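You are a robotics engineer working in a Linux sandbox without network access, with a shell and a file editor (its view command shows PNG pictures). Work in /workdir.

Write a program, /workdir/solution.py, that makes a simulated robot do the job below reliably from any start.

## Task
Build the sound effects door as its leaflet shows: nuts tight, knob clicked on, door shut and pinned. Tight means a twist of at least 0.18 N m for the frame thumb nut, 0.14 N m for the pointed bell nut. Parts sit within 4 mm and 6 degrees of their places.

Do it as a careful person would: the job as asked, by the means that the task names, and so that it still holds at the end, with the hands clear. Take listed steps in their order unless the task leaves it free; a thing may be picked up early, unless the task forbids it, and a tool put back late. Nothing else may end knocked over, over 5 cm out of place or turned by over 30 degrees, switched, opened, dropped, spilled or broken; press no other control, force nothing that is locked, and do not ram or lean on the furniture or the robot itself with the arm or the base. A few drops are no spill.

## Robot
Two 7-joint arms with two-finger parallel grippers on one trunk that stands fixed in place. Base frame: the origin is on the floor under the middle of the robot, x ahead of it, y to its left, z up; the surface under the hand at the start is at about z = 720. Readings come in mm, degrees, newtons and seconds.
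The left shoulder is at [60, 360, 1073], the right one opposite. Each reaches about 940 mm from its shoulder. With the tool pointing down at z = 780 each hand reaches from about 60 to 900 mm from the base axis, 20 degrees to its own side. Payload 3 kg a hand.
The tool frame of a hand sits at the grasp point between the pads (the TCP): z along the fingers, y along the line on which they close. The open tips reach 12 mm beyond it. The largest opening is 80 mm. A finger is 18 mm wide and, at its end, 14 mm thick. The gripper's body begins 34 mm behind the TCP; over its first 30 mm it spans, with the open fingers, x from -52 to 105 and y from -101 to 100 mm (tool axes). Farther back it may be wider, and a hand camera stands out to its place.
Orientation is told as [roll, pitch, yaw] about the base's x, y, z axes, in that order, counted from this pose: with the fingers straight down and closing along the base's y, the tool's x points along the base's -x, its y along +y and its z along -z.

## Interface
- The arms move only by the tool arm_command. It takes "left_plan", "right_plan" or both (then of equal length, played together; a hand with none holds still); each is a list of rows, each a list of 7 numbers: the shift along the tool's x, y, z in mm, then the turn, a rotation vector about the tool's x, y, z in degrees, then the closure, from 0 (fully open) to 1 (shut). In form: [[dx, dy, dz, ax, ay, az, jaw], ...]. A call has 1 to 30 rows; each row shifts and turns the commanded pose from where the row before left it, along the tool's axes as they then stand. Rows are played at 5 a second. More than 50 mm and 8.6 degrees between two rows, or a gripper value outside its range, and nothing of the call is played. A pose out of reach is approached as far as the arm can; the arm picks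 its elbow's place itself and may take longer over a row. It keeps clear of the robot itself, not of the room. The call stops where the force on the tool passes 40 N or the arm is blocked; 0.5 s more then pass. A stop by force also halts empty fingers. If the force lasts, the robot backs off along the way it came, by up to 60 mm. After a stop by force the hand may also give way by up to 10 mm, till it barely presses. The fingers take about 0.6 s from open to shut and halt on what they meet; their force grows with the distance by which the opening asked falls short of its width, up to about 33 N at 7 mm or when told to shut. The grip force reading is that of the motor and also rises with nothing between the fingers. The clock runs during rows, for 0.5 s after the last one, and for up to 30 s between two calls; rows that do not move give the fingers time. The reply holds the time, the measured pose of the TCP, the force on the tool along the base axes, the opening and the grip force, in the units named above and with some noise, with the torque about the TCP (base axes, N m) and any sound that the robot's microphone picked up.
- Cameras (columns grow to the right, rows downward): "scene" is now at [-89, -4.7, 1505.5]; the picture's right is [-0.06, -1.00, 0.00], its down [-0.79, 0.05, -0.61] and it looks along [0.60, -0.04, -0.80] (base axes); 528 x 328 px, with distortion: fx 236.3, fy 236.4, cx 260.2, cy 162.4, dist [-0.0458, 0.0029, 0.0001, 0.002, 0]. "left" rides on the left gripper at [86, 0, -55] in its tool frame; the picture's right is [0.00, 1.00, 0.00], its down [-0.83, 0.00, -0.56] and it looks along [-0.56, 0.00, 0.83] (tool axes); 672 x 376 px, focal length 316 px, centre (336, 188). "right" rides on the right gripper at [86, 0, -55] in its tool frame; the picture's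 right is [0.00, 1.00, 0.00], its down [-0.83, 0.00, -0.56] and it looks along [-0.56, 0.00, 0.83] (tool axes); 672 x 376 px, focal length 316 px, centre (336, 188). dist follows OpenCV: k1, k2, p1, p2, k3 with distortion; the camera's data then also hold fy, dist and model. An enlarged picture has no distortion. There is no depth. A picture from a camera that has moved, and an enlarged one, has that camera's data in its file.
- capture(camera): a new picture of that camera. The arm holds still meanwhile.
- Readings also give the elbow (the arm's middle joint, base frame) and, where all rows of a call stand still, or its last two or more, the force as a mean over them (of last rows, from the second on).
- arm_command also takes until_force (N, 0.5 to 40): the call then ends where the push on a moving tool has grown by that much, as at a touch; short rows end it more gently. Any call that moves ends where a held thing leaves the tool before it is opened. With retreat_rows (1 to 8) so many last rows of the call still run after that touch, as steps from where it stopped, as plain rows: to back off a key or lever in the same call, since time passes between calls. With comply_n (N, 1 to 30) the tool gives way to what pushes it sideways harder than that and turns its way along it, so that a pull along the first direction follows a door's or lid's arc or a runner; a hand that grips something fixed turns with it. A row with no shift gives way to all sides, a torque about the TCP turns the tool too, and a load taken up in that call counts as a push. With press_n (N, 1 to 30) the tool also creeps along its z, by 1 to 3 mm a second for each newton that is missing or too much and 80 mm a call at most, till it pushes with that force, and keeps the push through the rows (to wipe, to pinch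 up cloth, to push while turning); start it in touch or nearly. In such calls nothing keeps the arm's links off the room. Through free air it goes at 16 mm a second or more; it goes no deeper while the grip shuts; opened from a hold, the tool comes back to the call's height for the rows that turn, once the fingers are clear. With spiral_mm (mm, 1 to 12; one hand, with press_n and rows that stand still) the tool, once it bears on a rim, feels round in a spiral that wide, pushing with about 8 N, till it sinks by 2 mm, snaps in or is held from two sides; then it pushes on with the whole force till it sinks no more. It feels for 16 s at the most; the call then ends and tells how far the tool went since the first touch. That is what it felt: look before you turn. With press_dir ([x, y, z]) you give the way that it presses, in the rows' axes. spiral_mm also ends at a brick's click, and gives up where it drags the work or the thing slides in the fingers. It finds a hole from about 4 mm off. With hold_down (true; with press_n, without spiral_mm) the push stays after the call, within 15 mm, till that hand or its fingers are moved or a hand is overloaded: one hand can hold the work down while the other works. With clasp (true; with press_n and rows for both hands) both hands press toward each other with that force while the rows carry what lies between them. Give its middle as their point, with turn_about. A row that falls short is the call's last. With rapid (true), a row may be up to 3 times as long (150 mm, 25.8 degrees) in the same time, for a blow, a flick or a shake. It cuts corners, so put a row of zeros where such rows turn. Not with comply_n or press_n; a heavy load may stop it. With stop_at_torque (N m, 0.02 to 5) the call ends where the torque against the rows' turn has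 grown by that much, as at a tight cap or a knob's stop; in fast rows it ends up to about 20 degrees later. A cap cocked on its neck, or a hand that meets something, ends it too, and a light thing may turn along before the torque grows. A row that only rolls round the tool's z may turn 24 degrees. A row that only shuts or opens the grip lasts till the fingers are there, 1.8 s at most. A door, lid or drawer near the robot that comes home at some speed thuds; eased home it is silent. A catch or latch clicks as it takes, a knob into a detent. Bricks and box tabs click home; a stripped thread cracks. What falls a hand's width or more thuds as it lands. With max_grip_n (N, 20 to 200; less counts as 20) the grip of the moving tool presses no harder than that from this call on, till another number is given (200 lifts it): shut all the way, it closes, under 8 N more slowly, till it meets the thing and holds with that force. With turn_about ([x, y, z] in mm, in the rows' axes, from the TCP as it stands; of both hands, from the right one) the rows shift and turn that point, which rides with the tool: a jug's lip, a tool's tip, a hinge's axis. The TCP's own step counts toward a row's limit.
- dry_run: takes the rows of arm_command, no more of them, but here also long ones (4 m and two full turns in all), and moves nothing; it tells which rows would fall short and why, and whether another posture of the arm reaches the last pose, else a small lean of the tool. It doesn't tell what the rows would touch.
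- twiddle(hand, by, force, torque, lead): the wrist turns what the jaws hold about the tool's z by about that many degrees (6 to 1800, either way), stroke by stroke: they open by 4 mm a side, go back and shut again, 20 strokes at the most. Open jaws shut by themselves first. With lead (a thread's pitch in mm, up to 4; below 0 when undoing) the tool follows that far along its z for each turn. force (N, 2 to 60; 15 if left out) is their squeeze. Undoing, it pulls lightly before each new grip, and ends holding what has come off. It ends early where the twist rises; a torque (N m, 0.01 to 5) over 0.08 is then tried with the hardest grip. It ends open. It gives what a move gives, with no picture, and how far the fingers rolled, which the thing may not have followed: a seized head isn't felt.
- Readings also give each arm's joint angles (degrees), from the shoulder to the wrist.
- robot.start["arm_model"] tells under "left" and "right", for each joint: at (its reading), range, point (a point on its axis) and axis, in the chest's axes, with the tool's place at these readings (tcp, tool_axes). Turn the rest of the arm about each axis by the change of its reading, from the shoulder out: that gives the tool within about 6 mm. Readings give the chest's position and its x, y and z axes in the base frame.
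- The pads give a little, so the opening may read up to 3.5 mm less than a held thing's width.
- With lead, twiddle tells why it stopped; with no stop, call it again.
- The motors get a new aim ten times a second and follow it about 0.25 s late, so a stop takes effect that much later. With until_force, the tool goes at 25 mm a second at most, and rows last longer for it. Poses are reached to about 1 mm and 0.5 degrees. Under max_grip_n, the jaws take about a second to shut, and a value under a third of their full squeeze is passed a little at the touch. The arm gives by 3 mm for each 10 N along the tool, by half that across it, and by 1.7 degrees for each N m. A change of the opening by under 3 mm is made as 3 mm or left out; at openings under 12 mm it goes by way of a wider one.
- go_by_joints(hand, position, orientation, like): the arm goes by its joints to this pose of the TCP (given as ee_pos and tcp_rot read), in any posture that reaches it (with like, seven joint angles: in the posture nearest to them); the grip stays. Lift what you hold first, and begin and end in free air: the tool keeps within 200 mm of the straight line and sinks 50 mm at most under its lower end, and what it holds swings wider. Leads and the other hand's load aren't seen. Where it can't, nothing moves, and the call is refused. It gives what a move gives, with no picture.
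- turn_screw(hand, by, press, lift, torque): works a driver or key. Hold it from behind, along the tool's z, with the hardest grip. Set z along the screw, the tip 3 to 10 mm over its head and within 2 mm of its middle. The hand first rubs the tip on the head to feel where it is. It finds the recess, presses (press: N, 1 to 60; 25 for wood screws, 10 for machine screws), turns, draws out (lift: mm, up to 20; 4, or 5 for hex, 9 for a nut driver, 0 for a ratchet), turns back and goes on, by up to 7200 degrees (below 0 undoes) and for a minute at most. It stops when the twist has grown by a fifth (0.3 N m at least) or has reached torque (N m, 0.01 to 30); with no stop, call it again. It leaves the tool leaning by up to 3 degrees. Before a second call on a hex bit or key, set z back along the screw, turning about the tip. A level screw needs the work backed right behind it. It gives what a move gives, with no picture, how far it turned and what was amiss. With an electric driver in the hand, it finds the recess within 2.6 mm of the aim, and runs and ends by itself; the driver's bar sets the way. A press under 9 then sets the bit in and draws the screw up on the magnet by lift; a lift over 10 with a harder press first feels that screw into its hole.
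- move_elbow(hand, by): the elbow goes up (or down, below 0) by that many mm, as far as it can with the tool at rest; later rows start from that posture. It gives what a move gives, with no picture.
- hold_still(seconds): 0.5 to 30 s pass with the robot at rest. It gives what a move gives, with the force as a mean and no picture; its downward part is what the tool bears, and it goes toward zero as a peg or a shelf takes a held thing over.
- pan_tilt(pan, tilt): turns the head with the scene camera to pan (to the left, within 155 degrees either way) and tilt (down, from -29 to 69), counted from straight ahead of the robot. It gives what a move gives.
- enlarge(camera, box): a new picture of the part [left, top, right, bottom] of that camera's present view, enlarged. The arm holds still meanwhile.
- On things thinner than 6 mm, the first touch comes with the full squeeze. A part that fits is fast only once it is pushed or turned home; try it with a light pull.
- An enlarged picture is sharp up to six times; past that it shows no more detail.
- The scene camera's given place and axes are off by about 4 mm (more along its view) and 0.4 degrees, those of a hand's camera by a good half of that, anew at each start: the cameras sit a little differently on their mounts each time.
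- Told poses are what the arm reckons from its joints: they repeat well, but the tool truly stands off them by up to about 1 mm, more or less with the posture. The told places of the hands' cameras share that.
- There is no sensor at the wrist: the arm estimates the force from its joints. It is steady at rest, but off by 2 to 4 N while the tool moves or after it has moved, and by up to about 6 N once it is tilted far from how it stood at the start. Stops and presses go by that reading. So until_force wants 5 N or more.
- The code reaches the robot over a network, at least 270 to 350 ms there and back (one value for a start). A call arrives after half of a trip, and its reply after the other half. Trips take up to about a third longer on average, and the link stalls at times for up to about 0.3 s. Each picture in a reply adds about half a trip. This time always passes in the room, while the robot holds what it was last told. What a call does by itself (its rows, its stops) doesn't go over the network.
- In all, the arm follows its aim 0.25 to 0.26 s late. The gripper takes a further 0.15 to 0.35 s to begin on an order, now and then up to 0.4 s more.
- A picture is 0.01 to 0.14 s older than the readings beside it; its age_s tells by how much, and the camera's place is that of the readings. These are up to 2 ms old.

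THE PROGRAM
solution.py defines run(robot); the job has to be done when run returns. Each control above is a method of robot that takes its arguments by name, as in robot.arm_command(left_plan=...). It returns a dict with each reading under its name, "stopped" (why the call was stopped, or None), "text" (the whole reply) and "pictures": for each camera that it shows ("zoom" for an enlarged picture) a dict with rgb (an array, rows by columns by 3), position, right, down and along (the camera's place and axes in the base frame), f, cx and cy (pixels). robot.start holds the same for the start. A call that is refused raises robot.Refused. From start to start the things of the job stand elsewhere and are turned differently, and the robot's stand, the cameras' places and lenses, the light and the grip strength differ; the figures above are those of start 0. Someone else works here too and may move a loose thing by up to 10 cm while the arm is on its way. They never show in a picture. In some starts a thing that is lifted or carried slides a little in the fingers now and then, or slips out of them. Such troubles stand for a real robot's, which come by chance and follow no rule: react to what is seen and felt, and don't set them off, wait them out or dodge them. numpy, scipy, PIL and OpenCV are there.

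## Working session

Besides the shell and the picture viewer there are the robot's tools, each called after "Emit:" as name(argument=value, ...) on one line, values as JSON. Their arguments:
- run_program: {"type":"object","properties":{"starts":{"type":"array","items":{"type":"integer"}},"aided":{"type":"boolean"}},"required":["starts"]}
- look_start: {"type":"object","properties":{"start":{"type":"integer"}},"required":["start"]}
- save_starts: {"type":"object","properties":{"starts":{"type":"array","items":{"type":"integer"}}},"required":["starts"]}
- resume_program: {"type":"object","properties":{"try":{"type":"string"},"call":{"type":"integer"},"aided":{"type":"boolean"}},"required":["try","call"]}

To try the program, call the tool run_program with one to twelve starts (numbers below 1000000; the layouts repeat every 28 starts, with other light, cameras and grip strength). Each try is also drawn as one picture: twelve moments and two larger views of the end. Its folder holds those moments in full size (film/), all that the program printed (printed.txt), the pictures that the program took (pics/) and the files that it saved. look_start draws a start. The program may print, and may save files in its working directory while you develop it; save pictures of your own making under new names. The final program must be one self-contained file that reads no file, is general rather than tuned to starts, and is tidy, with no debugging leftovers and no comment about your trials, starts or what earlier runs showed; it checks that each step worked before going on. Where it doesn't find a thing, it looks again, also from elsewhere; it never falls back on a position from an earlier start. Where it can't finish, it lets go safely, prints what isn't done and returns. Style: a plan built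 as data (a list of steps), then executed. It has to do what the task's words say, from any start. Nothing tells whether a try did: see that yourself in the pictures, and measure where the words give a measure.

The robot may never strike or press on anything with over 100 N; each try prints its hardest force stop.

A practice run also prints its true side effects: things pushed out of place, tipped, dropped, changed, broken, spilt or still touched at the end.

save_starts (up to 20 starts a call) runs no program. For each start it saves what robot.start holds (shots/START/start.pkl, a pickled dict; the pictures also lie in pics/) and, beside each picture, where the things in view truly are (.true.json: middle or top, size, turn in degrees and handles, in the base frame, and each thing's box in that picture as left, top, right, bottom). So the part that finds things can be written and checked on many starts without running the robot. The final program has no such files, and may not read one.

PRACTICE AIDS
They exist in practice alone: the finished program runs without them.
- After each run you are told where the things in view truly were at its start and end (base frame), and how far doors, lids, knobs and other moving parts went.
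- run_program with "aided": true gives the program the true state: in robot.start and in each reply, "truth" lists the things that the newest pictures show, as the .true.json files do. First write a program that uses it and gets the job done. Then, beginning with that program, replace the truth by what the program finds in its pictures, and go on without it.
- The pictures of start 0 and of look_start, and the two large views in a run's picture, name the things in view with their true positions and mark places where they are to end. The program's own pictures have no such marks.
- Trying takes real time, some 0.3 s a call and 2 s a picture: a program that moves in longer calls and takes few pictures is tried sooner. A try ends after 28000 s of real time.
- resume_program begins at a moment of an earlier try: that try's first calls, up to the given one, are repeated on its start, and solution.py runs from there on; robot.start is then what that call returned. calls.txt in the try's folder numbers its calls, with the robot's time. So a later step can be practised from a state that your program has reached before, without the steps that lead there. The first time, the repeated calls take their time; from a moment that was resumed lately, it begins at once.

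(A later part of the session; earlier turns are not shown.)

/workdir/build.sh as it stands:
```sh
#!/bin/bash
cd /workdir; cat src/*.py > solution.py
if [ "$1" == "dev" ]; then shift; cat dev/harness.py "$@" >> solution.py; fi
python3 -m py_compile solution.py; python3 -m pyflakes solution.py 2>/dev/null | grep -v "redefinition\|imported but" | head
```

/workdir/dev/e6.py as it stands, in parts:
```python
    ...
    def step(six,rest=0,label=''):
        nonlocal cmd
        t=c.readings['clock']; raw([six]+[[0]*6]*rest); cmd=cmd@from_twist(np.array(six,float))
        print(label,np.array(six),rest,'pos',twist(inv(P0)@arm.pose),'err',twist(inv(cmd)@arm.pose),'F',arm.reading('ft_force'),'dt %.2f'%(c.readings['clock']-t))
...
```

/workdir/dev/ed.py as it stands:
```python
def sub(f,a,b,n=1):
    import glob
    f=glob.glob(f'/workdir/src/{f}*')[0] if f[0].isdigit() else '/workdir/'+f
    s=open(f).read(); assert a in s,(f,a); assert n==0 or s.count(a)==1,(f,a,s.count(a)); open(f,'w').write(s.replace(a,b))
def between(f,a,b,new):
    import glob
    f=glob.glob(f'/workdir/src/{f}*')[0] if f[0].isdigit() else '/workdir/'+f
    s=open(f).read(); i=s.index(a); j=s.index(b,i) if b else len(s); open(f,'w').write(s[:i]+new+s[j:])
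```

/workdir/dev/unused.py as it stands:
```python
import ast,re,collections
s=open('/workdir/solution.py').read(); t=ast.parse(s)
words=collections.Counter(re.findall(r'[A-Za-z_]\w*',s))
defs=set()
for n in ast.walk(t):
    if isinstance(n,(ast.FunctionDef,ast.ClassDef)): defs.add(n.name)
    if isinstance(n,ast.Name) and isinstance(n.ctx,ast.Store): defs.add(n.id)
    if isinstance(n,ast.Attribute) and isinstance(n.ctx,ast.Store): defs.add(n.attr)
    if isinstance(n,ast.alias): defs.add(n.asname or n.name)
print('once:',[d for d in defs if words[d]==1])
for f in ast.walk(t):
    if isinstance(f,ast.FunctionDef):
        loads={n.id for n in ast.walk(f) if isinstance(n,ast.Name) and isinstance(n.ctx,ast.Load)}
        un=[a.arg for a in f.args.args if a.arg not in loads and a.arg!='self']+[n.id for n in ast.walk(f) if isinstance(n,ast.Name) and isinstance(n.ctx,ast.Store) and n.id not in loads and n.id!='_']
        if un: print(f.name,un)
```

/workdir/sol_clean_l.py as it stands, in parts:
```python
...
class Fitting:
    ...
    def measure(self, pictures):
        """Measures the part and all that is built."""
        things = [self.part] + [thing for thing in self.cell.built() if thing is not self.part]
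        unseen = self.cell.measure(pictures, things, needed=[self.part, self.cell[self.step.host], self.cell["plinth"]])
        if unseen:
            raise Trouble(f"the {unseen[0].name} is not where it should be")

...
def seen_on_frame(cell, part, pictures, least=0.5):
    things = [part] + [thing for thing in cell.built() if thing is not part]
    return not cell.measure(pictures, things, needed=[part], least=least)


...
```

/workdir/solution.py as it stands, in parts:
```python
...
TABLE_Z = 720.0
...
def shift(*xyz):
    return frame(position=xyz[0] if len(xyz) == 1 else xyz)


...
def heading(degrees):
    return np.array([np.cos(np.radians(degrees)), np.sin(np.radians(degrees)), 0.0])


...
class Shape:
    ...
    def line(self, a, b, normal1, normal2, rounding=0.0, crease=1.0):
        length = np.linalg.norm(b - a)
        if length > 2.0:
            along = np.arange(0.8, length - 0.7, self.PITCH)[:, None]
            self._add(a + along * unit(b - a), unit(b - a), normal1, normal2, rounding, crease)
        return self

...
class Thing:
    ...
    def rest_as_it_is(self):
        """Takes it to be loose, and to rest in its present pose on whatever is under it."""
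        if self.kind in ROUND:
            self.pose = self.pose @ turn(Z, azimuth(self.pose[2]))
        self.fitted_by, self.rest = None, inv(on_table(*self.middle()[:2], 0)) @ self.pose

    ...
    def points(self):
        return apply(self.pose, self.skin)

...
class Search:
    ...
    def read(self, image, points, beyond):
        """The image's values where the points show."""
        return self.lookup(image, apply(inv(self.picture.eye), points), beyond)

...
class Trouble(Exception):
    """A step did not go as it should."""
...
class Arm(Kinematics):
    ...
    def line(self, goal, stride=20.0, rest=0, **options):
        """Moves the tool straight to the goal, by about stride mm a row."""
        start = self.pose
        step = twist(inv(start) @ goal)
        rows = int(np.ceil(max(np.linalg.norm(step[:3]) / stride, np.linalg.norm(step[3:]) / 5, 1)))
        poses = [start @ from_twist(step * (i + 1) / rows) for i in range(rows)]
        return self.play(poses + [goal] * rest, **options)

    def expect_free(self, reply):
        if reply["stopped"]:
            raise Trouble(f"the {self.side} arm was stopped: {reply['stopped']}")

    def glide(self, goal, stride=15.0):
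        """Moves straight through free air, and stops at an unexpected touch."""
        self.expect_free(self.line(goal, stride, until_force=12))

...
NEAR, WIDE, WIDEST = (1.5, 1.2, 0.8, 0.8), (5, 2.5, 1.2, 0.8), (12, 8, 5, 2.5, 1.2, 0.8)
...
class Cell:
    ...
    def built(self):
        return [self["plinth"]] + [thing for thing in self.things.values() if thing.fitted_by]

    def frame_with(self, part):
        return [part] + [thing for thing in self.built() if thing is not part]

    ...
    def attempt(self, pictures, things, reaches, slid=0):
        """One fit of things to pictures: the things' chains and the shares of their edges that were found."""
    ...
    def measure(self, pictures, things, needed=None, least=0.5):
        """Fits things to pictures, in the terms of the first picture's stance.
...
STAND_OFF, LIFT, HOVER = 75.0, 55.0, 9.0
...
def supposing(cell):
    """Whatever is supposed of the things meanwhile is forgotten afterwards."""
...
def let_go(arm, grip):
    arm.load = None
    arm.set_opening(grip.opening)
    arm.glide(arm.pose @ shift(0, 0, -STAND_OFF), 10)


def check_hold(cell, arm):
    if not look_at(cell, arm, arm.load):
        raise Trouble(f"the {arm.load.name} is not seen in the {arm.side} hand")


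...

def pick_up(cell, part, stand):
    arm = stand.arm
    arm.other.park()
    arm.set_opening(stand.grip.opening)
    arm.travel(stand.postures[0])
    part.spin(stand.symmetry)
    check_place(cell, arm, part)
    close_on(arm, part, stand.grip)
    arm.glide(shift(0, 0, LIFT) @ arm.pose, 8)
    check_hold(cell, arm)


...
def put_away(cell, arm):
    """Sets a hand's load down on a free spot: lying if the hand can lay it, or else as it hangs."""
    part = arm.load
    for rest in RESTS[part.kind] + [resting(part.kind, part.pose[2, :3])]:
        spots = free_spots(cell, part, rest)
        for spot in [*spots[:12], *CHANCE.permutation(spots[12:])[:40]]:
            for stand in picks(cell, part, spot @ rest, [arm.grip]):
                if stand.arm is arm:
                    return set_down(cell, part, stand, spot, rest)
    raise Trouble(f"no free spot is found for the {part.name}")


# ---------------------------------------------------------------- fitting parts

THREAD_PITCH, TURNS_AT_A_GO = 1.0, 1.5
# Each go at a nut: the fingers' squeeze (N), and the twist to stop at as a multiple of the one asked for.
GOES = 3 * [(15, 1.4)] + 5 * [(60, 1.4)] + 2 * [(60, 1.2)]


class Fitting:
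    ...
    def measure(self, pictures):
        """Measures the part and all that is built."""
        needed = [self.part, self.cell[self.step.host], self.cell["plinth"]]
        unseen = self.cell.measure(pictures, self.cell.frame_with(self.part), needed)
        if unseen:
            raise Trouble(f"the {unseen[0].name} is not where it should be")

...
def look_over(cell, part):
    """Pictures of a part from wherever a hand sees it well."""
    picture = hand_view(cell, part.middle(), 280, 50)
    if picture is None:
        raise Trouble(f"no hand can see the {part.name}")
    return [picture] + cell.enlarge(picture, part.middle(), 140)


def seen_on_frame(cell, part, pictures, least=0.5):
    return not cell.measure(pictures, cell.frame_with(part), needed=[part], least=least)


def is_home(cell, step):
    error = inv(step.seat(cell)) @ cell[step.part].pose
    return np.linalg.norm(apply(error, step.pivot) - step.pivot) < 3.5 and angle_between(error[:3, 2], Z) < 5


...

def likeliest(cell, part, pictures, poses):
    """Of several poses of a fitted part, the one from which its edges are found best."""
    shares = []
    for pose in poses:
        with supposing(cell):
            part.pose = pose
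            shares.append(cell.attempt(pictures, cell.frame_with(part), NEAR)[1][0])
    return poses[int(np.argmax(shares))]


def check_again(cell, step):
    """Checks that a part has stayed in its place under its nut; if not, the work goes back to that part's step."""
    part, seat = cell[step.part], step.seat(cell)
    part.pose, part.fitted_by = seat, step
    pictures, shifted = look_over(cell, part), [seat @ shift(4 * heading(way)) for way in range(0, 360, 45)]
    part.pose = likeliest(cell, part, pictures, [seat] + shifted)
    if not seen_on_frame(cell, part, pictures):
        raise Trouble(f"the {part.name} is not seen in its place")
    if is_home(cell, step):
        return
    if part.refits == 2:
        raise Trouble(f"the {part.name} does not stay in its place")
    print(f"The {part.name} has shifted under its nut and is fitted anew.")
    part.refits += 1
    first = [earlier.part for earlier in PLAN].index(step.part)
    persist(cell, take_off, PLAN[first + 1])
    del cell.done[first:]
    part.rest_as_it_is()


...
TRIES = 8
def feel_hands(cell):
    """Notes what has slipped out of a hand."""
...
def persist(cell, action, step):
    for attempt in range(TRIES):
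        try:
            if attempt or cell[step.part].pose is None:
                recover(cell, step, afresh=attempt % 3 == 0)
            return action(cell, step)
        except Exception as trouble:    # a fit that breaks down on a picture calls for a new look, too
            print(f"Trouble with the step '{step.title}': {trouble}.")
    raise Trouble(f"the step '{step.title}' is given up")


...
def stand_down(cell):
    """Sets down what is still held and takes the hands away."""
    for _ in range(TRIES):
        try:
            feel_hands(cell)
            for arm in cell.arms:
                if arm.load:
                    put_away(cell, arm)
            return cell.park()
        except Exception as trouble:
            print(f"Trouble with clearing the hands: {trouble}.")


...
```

```bash
cd /workdir && cp src_bak_l/{30_parts,80_skills,85_actions,95_run}.py src/ && cat > /tmp/e.py <<'E'
exec(open('/workdir/dev/ed.py').read())
sub('80','''        things = [self.part] + [thing for thing in self.cell.built() if thing is not self.part]
        unseen = self.cell.measure(pictures, things, needed=[self.part, self.cell[self.step.host], self.cell["plinth"]])
''','''        needed = [self.part, self.cell[self.step.host], self.cell["plinth"]]
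        unseen = self.cell.measure(pictures, self.cell.frame_with(self.part), needed)
''')
sub('85','''    things = [part] + [thing for thing in cell.built() if thing is not part]
    return not cell.measure(pictures, things, needed=[part], least=least)
''','''    return not cell.measure(pictures, cell.frame_with(part), needed=[part], least=least)
''')
sub('85','''def check_again(cell, step):
    """Checks that the later work has left a part in its place."""
    part = cell[step.part]
    part.fitted_by = step
    if not seen_on_frame(cell, part, look_over(cell, part)) or not is_home(cell, step):
''','''def likeliest(cell, part, pictures, poses):
    """Of several poses of a fitted part, the one from which its edges are found best."""
    shares = []
    for pose in poses:
        with supposing(cell):
            part.pose = pose
            shares.append(cell.attempt(pictures, cell.frame_with(part), NEAR)[1][0])
    return poses[int(np.argmax(shares))]


def check_again(cell, step):
    """Checks that the later work has left a part in its place."""
    part, seat = cell[step.part], step.seat(cell)
    part.pose, part.fitted_by = seat, step
    pictures, shifted = look_over(cell, part), [seat @ shift(4 * heading(way)) for way in range(0, 360, 45)]
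    part.pose = likeliest(cell, part, pictures, [seat] + shifted)
    if not seen_on_frame(cell, part, pictures) or not is_home(cell, step):
''')
sub('80','''def pick_up(cell, part, stand):''','''def lift(arm):
    """Lifts what a hand has just gripped; if that is stuck, it is left where it was."""
    part, gripped = arm.load, arm.pose
    reply = arm.line(shift(0, 0, LIFT) @ gripped, 8, until_force=12)
    if "force" in (reply["stopped"] or ""):
        arm.line(gripped, 2)
        let_go(arm, arm.grip)
        raise Trouble(f"the {part.name} is stuck")
    arm.expect_free(reply)


def pick_up(cell, part, stand):''')
sub('80','''    arm.glide(shift(0, 0, LIFT) @ arm.pose, 8)
    check_hold(cell, arm)
''','''    lift(arm)
    check_hold(cell, arm)
''')
sub('80','''    raise Trouble(f"no free spot is found for the {part.name}")
''','''    raise Trouble(f"no free spot is found for the {part.name}")


def let_down(arm):
    """Lowers a hand's load straight down till it bears on something, and lets it go."""
    part = arm.load
    arm.line(shift(0, 0, TABLE_Z - 5 - part.points()[:, 2].min()) @ arm.pose, 3, until_force=5)
    part.rest_as_it_is()
    let_go(arm, arm.grip)
''')
sub('95','''    for _ in range(TRIES):
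        try:
            feel_hands(cell)
            for arm in cell.arms:
                if arm.load:
                    put_away(cell, arm)
''','''    for attempt in range(TRIES):
        try:
            feel_hands(cell)
            for arm in cell.arms:
                if arm.load and attempt < 3:
                    put_away(cell, arm)
                elif arm.load:
                    let_down(arm)
''')
E
python3 /tmp/e.py && ./build.sh && python3 dev/unused.py; awk 'length>120' solution.py; diff <(cat src_bak_l/*.py) solution.py | grep -c '^[<>]'; cat src/75*
```

```text
once: ['__getitem__']
shut_door ['step']
158


# ---------------------------------------------------------------- choosing hands, grips and viewpoints

STAND_OFF, LIFT, HOVER = 75.0, 55.0, 9.0
HAND_OVER_COST, FAIR_VIEW, GOOD_ENOUGH = 1.0, 2.4, 3.0


@dataclass(eq=False)
class Stand:
    """An arm with a grip at a part, whose axes are counted anew by a symmetry."""
    arm: Arm
    grip: Grip
    symmetry: np.ndarray = None
    postures: np.ndarray = None
    cost: float = 0.0
    backing: np.ndarray = None      # the other arm's postures if it has to take the push


@dataclass
class Way:
    """The stands in which a part is held in turn, and the meetings at which it changes hands."""
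    stands: list
    meetings: list
    cost: float


def stands(cell, part, grips, path, backings=None):
    """For each arm and grip the best stand on a path of tool poses, a function of the tool's pose in the part."""
    helpers = {arm: backings(arm.other) if backings else [(None, 0)] for arm in cell.arms}
    found = []
    for offset in (0, 10, 20) if part.kind in ROUND else (0,):
        cases = list(itertools.product(grips, part.symmetries @ turn(Z, offset)))
        paths = np.array([path(symmetry @ grip.tool) for grip, symmetry in cases])
        for arm, backing, extra in [(arm, *helper) for arm in cell.arms for helper in helpers[arm]]:
            helper = arm.other.berth(backing) if backings else arm.other.solids(arm.other.parked, loaded=False)
            postures, costs = arm.rate(cell.room(helper, without=[part]), paths, [grip.opening for grip, _ in cases])
            found += [Stand(arm, *cases[i], postures[i], costs[i] + cases[i][0].cost / 2 + extra, backing)
                      for i in np.flatnonzero(np.isfinite(costs))]
        if cheapest(found) < 1:
            break
    return list({(stand.arm, stand.grip): stand for stand in sorted(found, key=lambda stand: -stand.cost)}.values())


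def cheapest(found):
    return min((stand.cost for stand in found), default=np.inf)


def picks(cell, part, pose, grips=None):
    return stands(cell, part, grips or grips_for(part.kind),
                  lambda tool: [pose @ tool @ shift(0, 0, -STAND_OFF), pose @ tool, shift(0, 0, LIFT) @ pose @ tool])


def placings(cell, step):
    part, seat = cell[step.part], step.seat(cell)
    lead_in, home = step.standing_off(cell) @ seat @ shift(0, 0, step.depth + HOVER), seat @ shift(0, 0, step.drop)
    grips = [grip for grip in grips_for(part.kind)
             if grip.fits and grip.tilt < step.tilt + 1 and abs(grip.tool[2, 1]) < 0.5]
    backings = functools.partial(fingertip_backings, cell, seat @ shift(0, 0, -step.backed)) if step.backed else None
    return stands(cell, part, grips, lambda tool: [lead_in @ tool, home @ tool, home @ tool @ shift(0, 0, -STAND_OFF)],
                  backings)


def fingertip_backings(cell, point, arm):
    """A few pairs of postures, standing off and close, in which shut fingertips take a push along a pose's -z."""
    tips, push = shut_fingers(), -point[:3, 2]
    paths, costs = [], []
    for aside, down, roll in itertools.product(range(-60, 61, 12), range(0, 61, 12), range(0, 360, 20)):
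        along = -apply(turn(Z, aside), push) * np.cos(np.radians(down)) - Z * np.sin(np.radians(down))
        turned = align(Z, along) @ turn(Z, roll)
        depths = apply(turned, tips) @ push
        nearest = apply(turned, tips[depths < depths.min() + 0.5].mean(axis=0))
        if angle_between(along, -push) < 62 and abs(turned[2, 1]) < 0.6:
            paths.append([shift(point[:3, 3] + away * push - nearest) @ turned for away in (40, 10)])
            costs.append(angle_between(along, -push) / 150)
    postures, rated = arm.rate(cell.room(), np.array(paths), 0)
    return [(postures[i], rated[i] + costs[i]) for i in np.argsort(rated + costs)[:7:3] if np.isfinite(rated[i])]


def swings(cell, ajar):
    """The stands in which a hand can take the door by its top and swing it shut from this angle."""
    door, arc = cell["door"], [door_seat(cell, angle) for angle in np.linspace(ajar, NEARLY_SHUT, int(ajar / 5) + 2)]
    if cell.room(without=cell.built()).clearance(carry(np.array(arc), door.shape.solids), 5).min() < 5:
        return []
    with supposing(cell):
        cell["knob"].pose = None
        return stands(cell, door, SWING_HOLDS, lambda tool: [arc[0] @ tool @ shift(0, 0, -STAND_OFF)]
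                      + [pose @ tool for pose in arc] + [arc[-1] @ tool @ shift(0, 0, -STAND_OFF)])


def meeting(cell, part, giver, taker):
    """Postures in which one stand can hand a part to another, or None."""
    spin = partners(part.kind, giver.grip)[taker.grip]
    tools = {giver.arm: giver.grip.tool, taker.arm: spin @ taker.grip.tool}
    middle = np.mean([tool[:3, 3] for tool in tools.values()], axis=0)
    turns = Rotation.random(1500, random_state=0).as_matrix()
    inward = {arm: unit([0.4, -np.sign(arm.shoulder[1]), -0.8]) for arm in tools}
    awkward = sum(angle_between(turns @ tool[:3, 2], inward[arm]) ** 2 for arm, tool in tools.items())
    turned = np.array([frame(rotation) @ shift(-middle) for rotation in turns[np.argsort(awkward)[:40]]])
    room = cell.room(without=[part])
    places = np.array([(x, y, z) for z in (890, 970, 1070) for x in (430, 520) for y in (0, 130, -130)])
    for place in places[np.argsort(cell.table.margin(places) < 70, kind="stable")]:
        poses = shift(place) @ turned
        poses = poses[room.clearance(carry(poses, part.shape.solids), 40) >= 40]
        if not len(poses):
            continue
        rated = [arm.rate(room, np.stack([poses @ tool @ shift(0, 0, -STAND_OFF), poses @ tool], axis=1), 60)
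                 for arm, tool in tools.items()]
        costs = rated[0][1] + rated[1][1]
        for i in np.argsort(costs)[:4]:
            if costs[i] < 1.5 and arms_apart(giver.arm, rated[0][0][i], rated[1][0][i]):
                return rated[0][0][i], rated[1][0][i], spin
    return None


def arms_apart(arm, postures, others):
    """Whether each arm's links keep well clear of the whole other arm."""
    for one, own, theirs in ((arm, postures, others), (arm.other, others, postures)):
        room = Room(skin(every(one.solids(own, loaded=False)), 25.0))
        if room.clearance(one.other.link_solids(theirs), 40).min() < 40:
            return False
    return True


def best_way(cell, part, starts, ends):
    """The cheapest way from one of the starts to one of the ends, with up to two changes of hands."""
    ways = [Way([start, end], [], start.cost + end.cost) for start in starts for end in ends
            if start.arm is end.arm and start.grip is end.grip]
    best = min(ways, key=lambda way: way.cost, default=Way([], [], np.inf))
    chains = []
    for start, end in itertools.product(starts, ends):
        cost = start.cost + end.cost + HAND_OVER_COST
        if cost < best.cost and start.arm is not end.arm and end.grip in partners(part.kind, start.grip):
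            chains.append(Way([start, end], [], cost))
        if cost + HAND_OVER_COST < best.cost and start.arm is end.arm:
            between = [grip for grip in partners(part.kind, start.grip) if grip in partners(part.kind, end.grip)]
            chains += [Way([start, Stand(start.arm.other, grip), end], [], cost + HAND_OVER_COST + grip.cost)
                       for grip in between if end.grip in partners(part.kind, grip)]
    for way in sorted(chains, key=lambda way: way.cost)[:5]:
        way.meetings = [meeting(cell, part, *pair) for pair in zip(way.stands, way.stands[1:])]
        if all(way.meetings):
            return way
    return best


def first_stands(cell, part):
    arm = cell.holder(part)
    return [Stand(arm, arm.grip)] if arm else picks(cell, part, part.pose)


def way_to_fit(cell, step):
    part = cell[step.part]
    return best_way(cell, part, first_stands(cell, part), placings(cell, step))


@contextlib.contextmanager
def supposing(cell):
    """Whatever is supposed of the things meanwhile is forgotten afterwards."""
    kept = [(thing, thing.pose, thing.rest, thing.fitted_by) for thing in cell.things.values()]
    try:
        yield
    finally:
        for thing, *state in kept:
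            thing.pose, thing.rest, thing.fitted_by = state


@contextlib.contextmanager
def foreseeing(cell, step):
    """The table as it will be when this step's turn has come."""
    with supposing(cell):
        for earlier in PLAN[len(cell.done):PLAN.index(step)]:
            cell.move(cell[earlier.part], earlier.seat(cell))
            cell[earlier.part].fitted_by = earlier
        yield


def choose_ajar(cell):
    """Sets how far the door is to stand open while two hands squeeze the knob on."""
    costs = {}
    for cell.ajar in (NEARLY_SHUT, 30, 55, 80, 105):
        costs[cell.ajar] = 0
        for step in [step for step in PLAN if step.part in ("door", "knob")][:2 if cell.ajar == NEARLY_SHUT else 3]:
            with foreseeing(cell, step):
                found = placings(cell, step) if step.drive else swings(cell, cell.ajar)
            costs[cell.ajar] += cheapest(found)
        if costs[cell.ajar] < GOOD_ENOUGH:
            break
    cell.ajar = min(costs, key=costs.get)


def free_spots(cell, part, rest):
    """Spots of the bare table on which a part could rest so, the roomiest and handiest first."""
    yaws = [0] if part.kind in ROUND and abs(rest[2, 2]) > 0.9 else range(0, 360, 30)
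    spots = np.array([on_table(x, y, yaw) for x in range(340, 810, 25) for y in range(-550, 551, 25) for yaw in yaws])
    points = apply_each(spots @ rest, part.skin[::max(1, len(part.skin) // 40)])
    others = np.vstack([thing.points()[::3] for thing in cell.known() if thing is not part] + [cell.table.clutter])
    room = cKDTree(others[:, :2]).query(points[..., :2], distance_upper_bound=70)[0].min(axis=1)
    to_plinth = np.linalg.norm(spots[:, :2, 3] - cell["plinth"].pose[:2, 3], axis=1)
    costs = (np.maximum(70 - room, 0) / 30 + np.maximum(230 - to_plinth, 0) / 60
             + np.hypot(spots[:, 0, 3] - 480, spots[:, 1, 3] / 2) / 150)
    margins = cell.table.margin(points).min(axis=1)
    costs += np.maximum(110 - margins, 0) / 50 + np.random.default_rng(0).uniform(0, 0.6, len(costs))
    usable = np.flatnonzero((room > (22 if part.kind in ROUND else 14)) & (margins > 40))
    return spots[usable[np.argsort(costs[usable])]]


def better_spots(cell, part):
    """Spots and rests for a part: lying as usual, or else as it has fallen."""
    usual = RESTS[part.kind][0]
    yield from ((spot, usual) for spot in free_spots(cell, part, usual)[:24])
    for rest in RESTS[part.kind][1:]:
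        if abs(rest[2, 2] - part.rest[2, 2]) < 0.2:
            yield from ((spot, rest) for spot in free_spots(cell, part, rest)[:8])


def way_to_better_spot(cell, step, cost_as_it_lies=np.inf):
    """A way to a spot from which the part can be fitted better when its turn has come, that spot and the rest on it."""
    part = cell[step.part]
    starts = first_stands(cell, part)
    with foreseeing(cell, step):
        ends = placings(cell, step)
    best, least = None, 2 * cost_as_it_lies
    for spot, rest in better_spots(cell, part):
        if least <= cheapest(starts) + 2 * cheapest(ends) + 1.5:
            break
        with foreseeing(cell, step):
            later = best_way(cell, part, picks(cell, part, spot @ rest), ends).cost
        if 2 * later < least:
            way = best_way(cell, part, starts, picks(cell, part, spot @ rest))
            if way.cost + 2 * later < least:
                best, least = (way, spot, rest), way.cost + 2 * later
    return best


def pushes(cell, part, squared):
    """The shifts in which a part can slide over the table, with their costs, the cheapest first."""
    room, found = cell.room(without=[part]), []
    for side, length in itertools.product(range(0, 360, 30), (45, 80, 115, 150)):
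        move = length * heading(squared + side)
        slides = np.array([shift(share * move + 3 * Z) @ part.pose for share in np.linspace(0, 1, length // 8)])
        clear, goal = room.clearance(carry(slides, part.shape.solids), 4, False), part.middle() + move
        if clear.min() > min(clear[0] - 2, 2) and cell.table.margin(goal) > 60:
            cost = np.hypot(goal[0] - 480, goal[1] / 2) / 60 - min(room.tree.query(goal)[0], 90) / 30
            found.append((cost + abs(length - 70) / 60 + CHANCE.uniform(0, 0.5), move))
    return sorted(found, key=lambda case: case[0])


class Broom:
    """The shut fingertips of one hand, as they may stand on the table to push a part."""

    def __init__(self, cell, arm, part, squared):
        self.arm, self.room = arm, cell.room(arm.other.berth(arm.other.parked), without=[part])
        points, middle = part.points(), part.middle()
        low, high = points[:, 2].min(), points[:, 2].max() + 4
        sides = [side for side in squared + np.arange(0, 360, 15) if heading(side) @ unit(middle - arm.shoulder) > 0.2]
        turns = [turn(Z, side) @ turn(Y, -tilt) @ TOOL_DOWN @ turn(Z, roll)
                 for side in sides for tilt in (0, 10, 20, 30, 40, 50) for roll in range(0, 360, 90)]
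        tools = np.array([shift(*middle[:2], low + 4 - apply(turned, shut_fingers())[:, 2].min()) @ turned
                          for turned in turns])
        self.tools = tools[TABLE_Z + height_over_table(carry(tools, PALM_SOLIDS)) > min(high, low + 12)]
        hand = skin(single(hand_solids(np.eye(4)[None], 0)), 4.0)
        placed = (apply(tool, hand) for tool in self.tools)
        self.bristles, self.points = [some[some[:, 2] < high] - middle for some in placed], points - middle

    def paths(self, move):
        """Paths on which they come down behind the part and push it, as near its middle as there is room; the costs."""
        push, across = unit(move), np.cross(Z, unit(move))
        reaches = np.array([np.max(some @ np.transpose([push, across, -across]), axis=0) for some in self.bristles])
        left, paths, costs = np.arange(len(self.tools)), [], []
        for aside in (0, 4, -4, 8, -8):
            beside = self.points @ across - aside
            ahead = (beside < reaches[left, 1:2] + 5) & (-beside < reaches[left, 2:3] + 5)
            back = reaches[left, 0] + 6 - np.where(ahead, self.points @ push, 0).min(axis=1)
            behind = self.tools[left]
            behind[:, :3, 3] += aside * across - back[:, None] * push
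            free = self.room.clearance(hand_solids(behind, 0), 3) > 2
            paths.append(np.stack([shift(step) @ behind[free]
                                   for step in (LIFT * Z, 0 * Z, move, move - 8 * push + LIFT * Z)], axis=1))
            costs.append(back[free] / 50 + abs(aside) / 8)
            left = left[~free]
        return np.concatenate(paths), np.concatenate(costs)


def best_sweep(cell, part):
    """The arm that can best push a part to where it may be gripped, and its postures; or None.

    Directions are counted from the plinth's sides, so that a part that lies against one can be led along it.
    """
    squared, best, least = azimuth(cell["plinth"].pose[:2, 0]), None, np.inf
    brooms = [Broom(cell, arm, part, squared) for arm in cell.arms]
    for cost, move in pushes(cell, part, squared):
        for broom in brooms if cost + 1 < least else ():
            paths, costs = broom.paths(move)
            if len(paths):
                postures, rated = broom.arm.rate(broom.room, paths, 0)
                rated += cost + costs
                if rated.min() < least:
                    rated += min(cheapest(picks(cell, part, shift(move) @ part.pose)), 8)
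                if rated.min() < least:
                    best, least = (broom.arm, postures[rated.argmin()]), rated.min()
    return best


def aim(target, side, elevation, distance):
    """The pose of a camera that looks at a target from a side."""
    along = -heading(side) * np.cos(np.radians(elevation)) - Z * np.sin(np.radians(elevation))
    right = heading(side + 90)
    return frame(np.array([right, np.cross(along, right), along]).T, target - distance * along)


def viewpoint(cell, arm, eyes, costs, keep_off):
    """The best posture that the arm can get to for one of the camera poses, turned any way about its view; its cost."""
    order = np.argsort(costs)
    order = order[np.isfinite(np.take(costs, order))]
    room, rolls = cell.room(keep_off), [turn(Z, roll) @ inv(LENS) for roll in range(0, 360, 45)]
    best, least, blocked = None, np.inf, 0
    for first in range(0, len(order), 12):
        if costs[order[first]] + 0.4 > least or blocked > 6:
            break
        batch = np.repeat(order[first:first + 12], len(rolls))
        tools = np.array([eyes[i] @ rolls[k % len(rolls)] for k, i in enumerate(batch)])
        roomy = np.flatnonzero(room.clearance(hand_solids(tools, 80), 35) >= 35)
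        if len(roomy):
            postures, rated = arm.rate(room, tools[roomy, None], 80)
            rated += np.take(costs, batch[roomy]) + np.abs(postures[:, 0] - arm.joints).max(axis=1) / 400
            for i in np.argsort(rated)[:3]:
                if rated[i] < least:
                    if arm.route(arm.parked, postures[i, 0], room, [0.8]) is None:
                        blocked += 1
                    else:
                        best, least = postures[i, 0], rated[i]
    return best, least


def watch_posts(cell, step, stand):
    """Postures from which the other hand sees a hovering part, so that two sides are seen in all, and their cost."""
    worker, part, groups = stand.arm, cell[step.part], []
    with supposing(cell):
        hovering = part.pose = step.seat(cell) @ shift(0, 0, step.depth + HOVER) @ stand.symmetry
        for mark in apply(hovering, step.marks):
            for points in (part.points(), np.vstack([thing.points() for thing in cell.built()])):
                distances = np.linalg.norm(points - mark, axis=1)
                groups.append(CHANCE.choice(points[distances < distances.min() + 25], 80))
        solids = [solid for thing in cell.known() for solid in thing.solids()]
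    tool, points = hovering @ stand.grip.tool, np.vstack(groups)
    solids += single(hand_solids(tool[None], stand.grip.width) + worker.link_solids(stand.postures[1]))
    carried = carry(worker.tool(stand.postures[:2]) @ inv(stand.grip.tool), part.shape.solids)
    keep_off = worker.berth(stand.postures) + carried
    middle = points.mean(axis=0)

    def shown(eye):
        local = apply(inv(eye), points)
        in_view = np.all(np.abs(local[:, :2]) < HAND_VIEW * local[:, 2:], axis=1)
        seen = in_view & ~hidden(points, eye[:3, 3], solids, -0.8)
        return seen.reshape(len(groups), -1).mean(axis=1).min()

    eyes = [aim(middle, side, elevation, distance) for side in CHANCE.uniform(0, 20) + np.arange(0, 360, 20)
            for elevation in (12, 25, 40, 55) for distance in (230, 320)]
    costs = np.array([4 * max(0.45 - share, 0) if share > 0.08 else np.inf for share in map(shown, eyes)])
    costs += [np.linalg.norm(eye[:3, 3] - middle) / 300 for eye in eyes]
    sights, postures, total = [tool @ LENS] if shown(tool @ LENS) > 0.15 else [], [], []
    while len(sights) < 2:
        alike = [sum(2 * (unit(middle - sight[:3, 3]) @ eye[:3, 2]) ** 4 for sight in sights) for eye in eyes]
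        posture, cost = viewpoint(cell, worker.other, eyes, costs + alike, keep_off)
        if posture is None:
            return [], np.inf
        postures.append(posture)
        total.append(cost)
        sights.append(worker.other.tool(posture) @ LENS)
    return postures, max(total)


def watched_way(cell, step):
    """The best way to fit a part for which the other hand can watch, and that hand's postures."""
    part = cell[step.part]
    starts, ends, best, least = first_stands(cell, part), placings(cell, step), (None, None), np.inf
    for _ in range(5):
        way = best_way(cell, part, starts, ends)
        if way.cost + FAIR_VIEW >= least:
            break
        end = way.stands[-1]
        posts, cost = watch_posts(cell, step, end)
        if way.cost + cost < least:
            best, least = (way, posts), way.cost + cost
        ends.remove(end)
        for other in ends:
            other.cost += np.clip(cost - FAIR_VIEW, 0, 2) / 2 * (other.arm is end.arm)
    return best
```

```bash
cd /workdir && cat dev/fake.py | head -70; (OMP_NUM_THREADS=1 timeout 200 python3 dev/fake.py 8 2>&1 | tail -20)
```

```text
# python3 dev/fake.py 0 1 2 : kinematic dry run with perfect sight
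exec(open('/workdir/dev/lib.py').read())
import inspect as _insp, os
def callers(): 
    f=sys._getframe(); out={}
    while f: out.setdefault(f.f_code.co_name,f.f_locals); f=f.f_back
    return out
class Kin:
    class Refused(Exception): pass
    def __init__(s,n):
        s.start=start(n); s.n=0; s.clock=0; s.R={k:v for k,v in s.start.items() if k not in('pictures','truth')}; s.notes=[]
    def put(s,a,j):
        T=a.tool(j); s.R[a.side+'_ee_pos']=T[:3,3]; s.R[a.side+'_tcp_rot']=told_angles(T); s.R[a.side+'_joint angles']=a.to_reading(j)
    def reply(s,**k): s.n+=1; return {**s.R,'stopped':None,**k}
    def arm_command(s,**kw):
        C=callers(); out={}
        for a in s.cell.arms:
            rows=kw.get(a.side+'_plan')
            if not rows: continue
            T,j=a.pose,a.joints; js=[]
            for r in rows:
                T=T@from_twist(np.array(r[:6])); j2,ok=a.solve(T[None],j[None],10,0.03)
                if not ok[0]: j2,ok=a.solve(T[None],j2,40,0)
                j=j2[0]; js.append(j)
            if gap(a.tool(j),T)[0]>3: out['stopped']='out of reach %.0f'%gap(a.tool(j),T)[0]
            if 'travel' in C:
                cl=s.cell.room(a.other.solids(a.other.joints)).clearance(a.link_solids(np.array(js)),30).min()
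                if cl<8: s.notes.append(f'links {cl:.0f}')
            s.put(a,j); s.R[a.side+'_ee_pos']=T[:3,3]; s.R[a.side+'_tcp_rot']=told_angles(T); jaw=rows[-1][6]
            s.R[a.side+'_grip_width']=80*(1-jaw) if jaw<1 else C['close_on']['grip'].width-1 if 'close_on' in C else a.opening if a.load else 0
        if 'set_down' in C and kw.get('until_force',99)<12: out['stopped']='touch'
        if 'nudge' in C: out['heard']='snap'
        return s.reply(**out)
    def go_by_joints(s,hand,like,**k):
        a=[a for a in s.cell.arms if a.side==hand][0]; s.put(a,a.from_reading(like)); return s.reply()
    def twiddle(s,hand,**k):
        s.R[hand+'_grip_width']=34; return s.reply(stopped='torque asked for')
Arm.capture=lambda a:None
Cell.enlarge=lambda *a:[]
Cell.measure=lambda *a,**k:[]
Cell.overview=lambda c,*a:c.park()
def look_again(c): c.park()
Search=lambda *a:None
_enter=Fitting.enter
Fitting.enter=lambda f,d,force:_enter(f,6 if f.step.torque else max(d,0),force)
def inspect(c,st,p): c[st.part].pose=st.seat(c)
STORED={}
for d in sorted(glob.glob('/workdir/runs/*/dev.pkl')):
    if int(d.split('/')[-2][:3])>=25: STORED[int(d.split('start')[1].split('/')[0])%28]=d
def find_kit(c):
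    c.robot.cell=c; globals()['TRIES']=2; n=c.robot.layout; hull=True
    for name,T in true_poses(shot_things(n)).items(): c[name].pose=T
    if c['pin'].pose is None: c['pin'].pose=on_table(800,330,0)@LAID_OUT['pin']
    f=f'/workdir/dev/tables/{n}.pkl'
    if os.path.exists(f):
        S=pickle.load(open(f,'rb')); keep={k:t.pose for k,t in c.things.items()}; set_state(c,{**S,'arms':[(0.,LENS,None,None,None)]*2})
        for k,t in c.things.items():
            t.rest=LAID_OUT[t.kind]; t.fitted_by=None
            if keep[k] is not None: t.pose=keep[k]
    else: hull_bare(c)
    if JIT:
        rng=np.random.default_rng(JIT+n)
        for t in c.known():
            if t.name not in('door','door rest'): t.pose=on_table(*(t.spot()[:2,3]+rng.normal(0,1.5,2)),azimuth(t.spot()[:3,0])+rng.normal(0,.5))@t.rest
    c.park()
JIT=int(os.environ.get('JIT',0))
_fetch=fetch
_choose=choose_ajar
def choose_ajar(c):
    _choose(c)
8 MOVE pin r111 1.9 | MOVE secon r25 0.7 | hinge r135@-19>l90@75>r45@153 3.7 | !! 'have the dome centred under its nut': no hand can see the dome. | !! 'have the dome centred under its nut': no hand can see the dome. | !! Stopping: the step 'have the dome centred under its nut' is given up. | !! Not done: have the dome centred under its nut. 96s
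```

```bash
cd /workdir && ./build.sh && cp solution.py sol_clean_m.py && rm -rf src_bak_m && cp -r src src_bak_m && grep -c "harness\|pickle\|open(" solution.py; wc -l solution.py
```

```text
0
2997 solution.py
```

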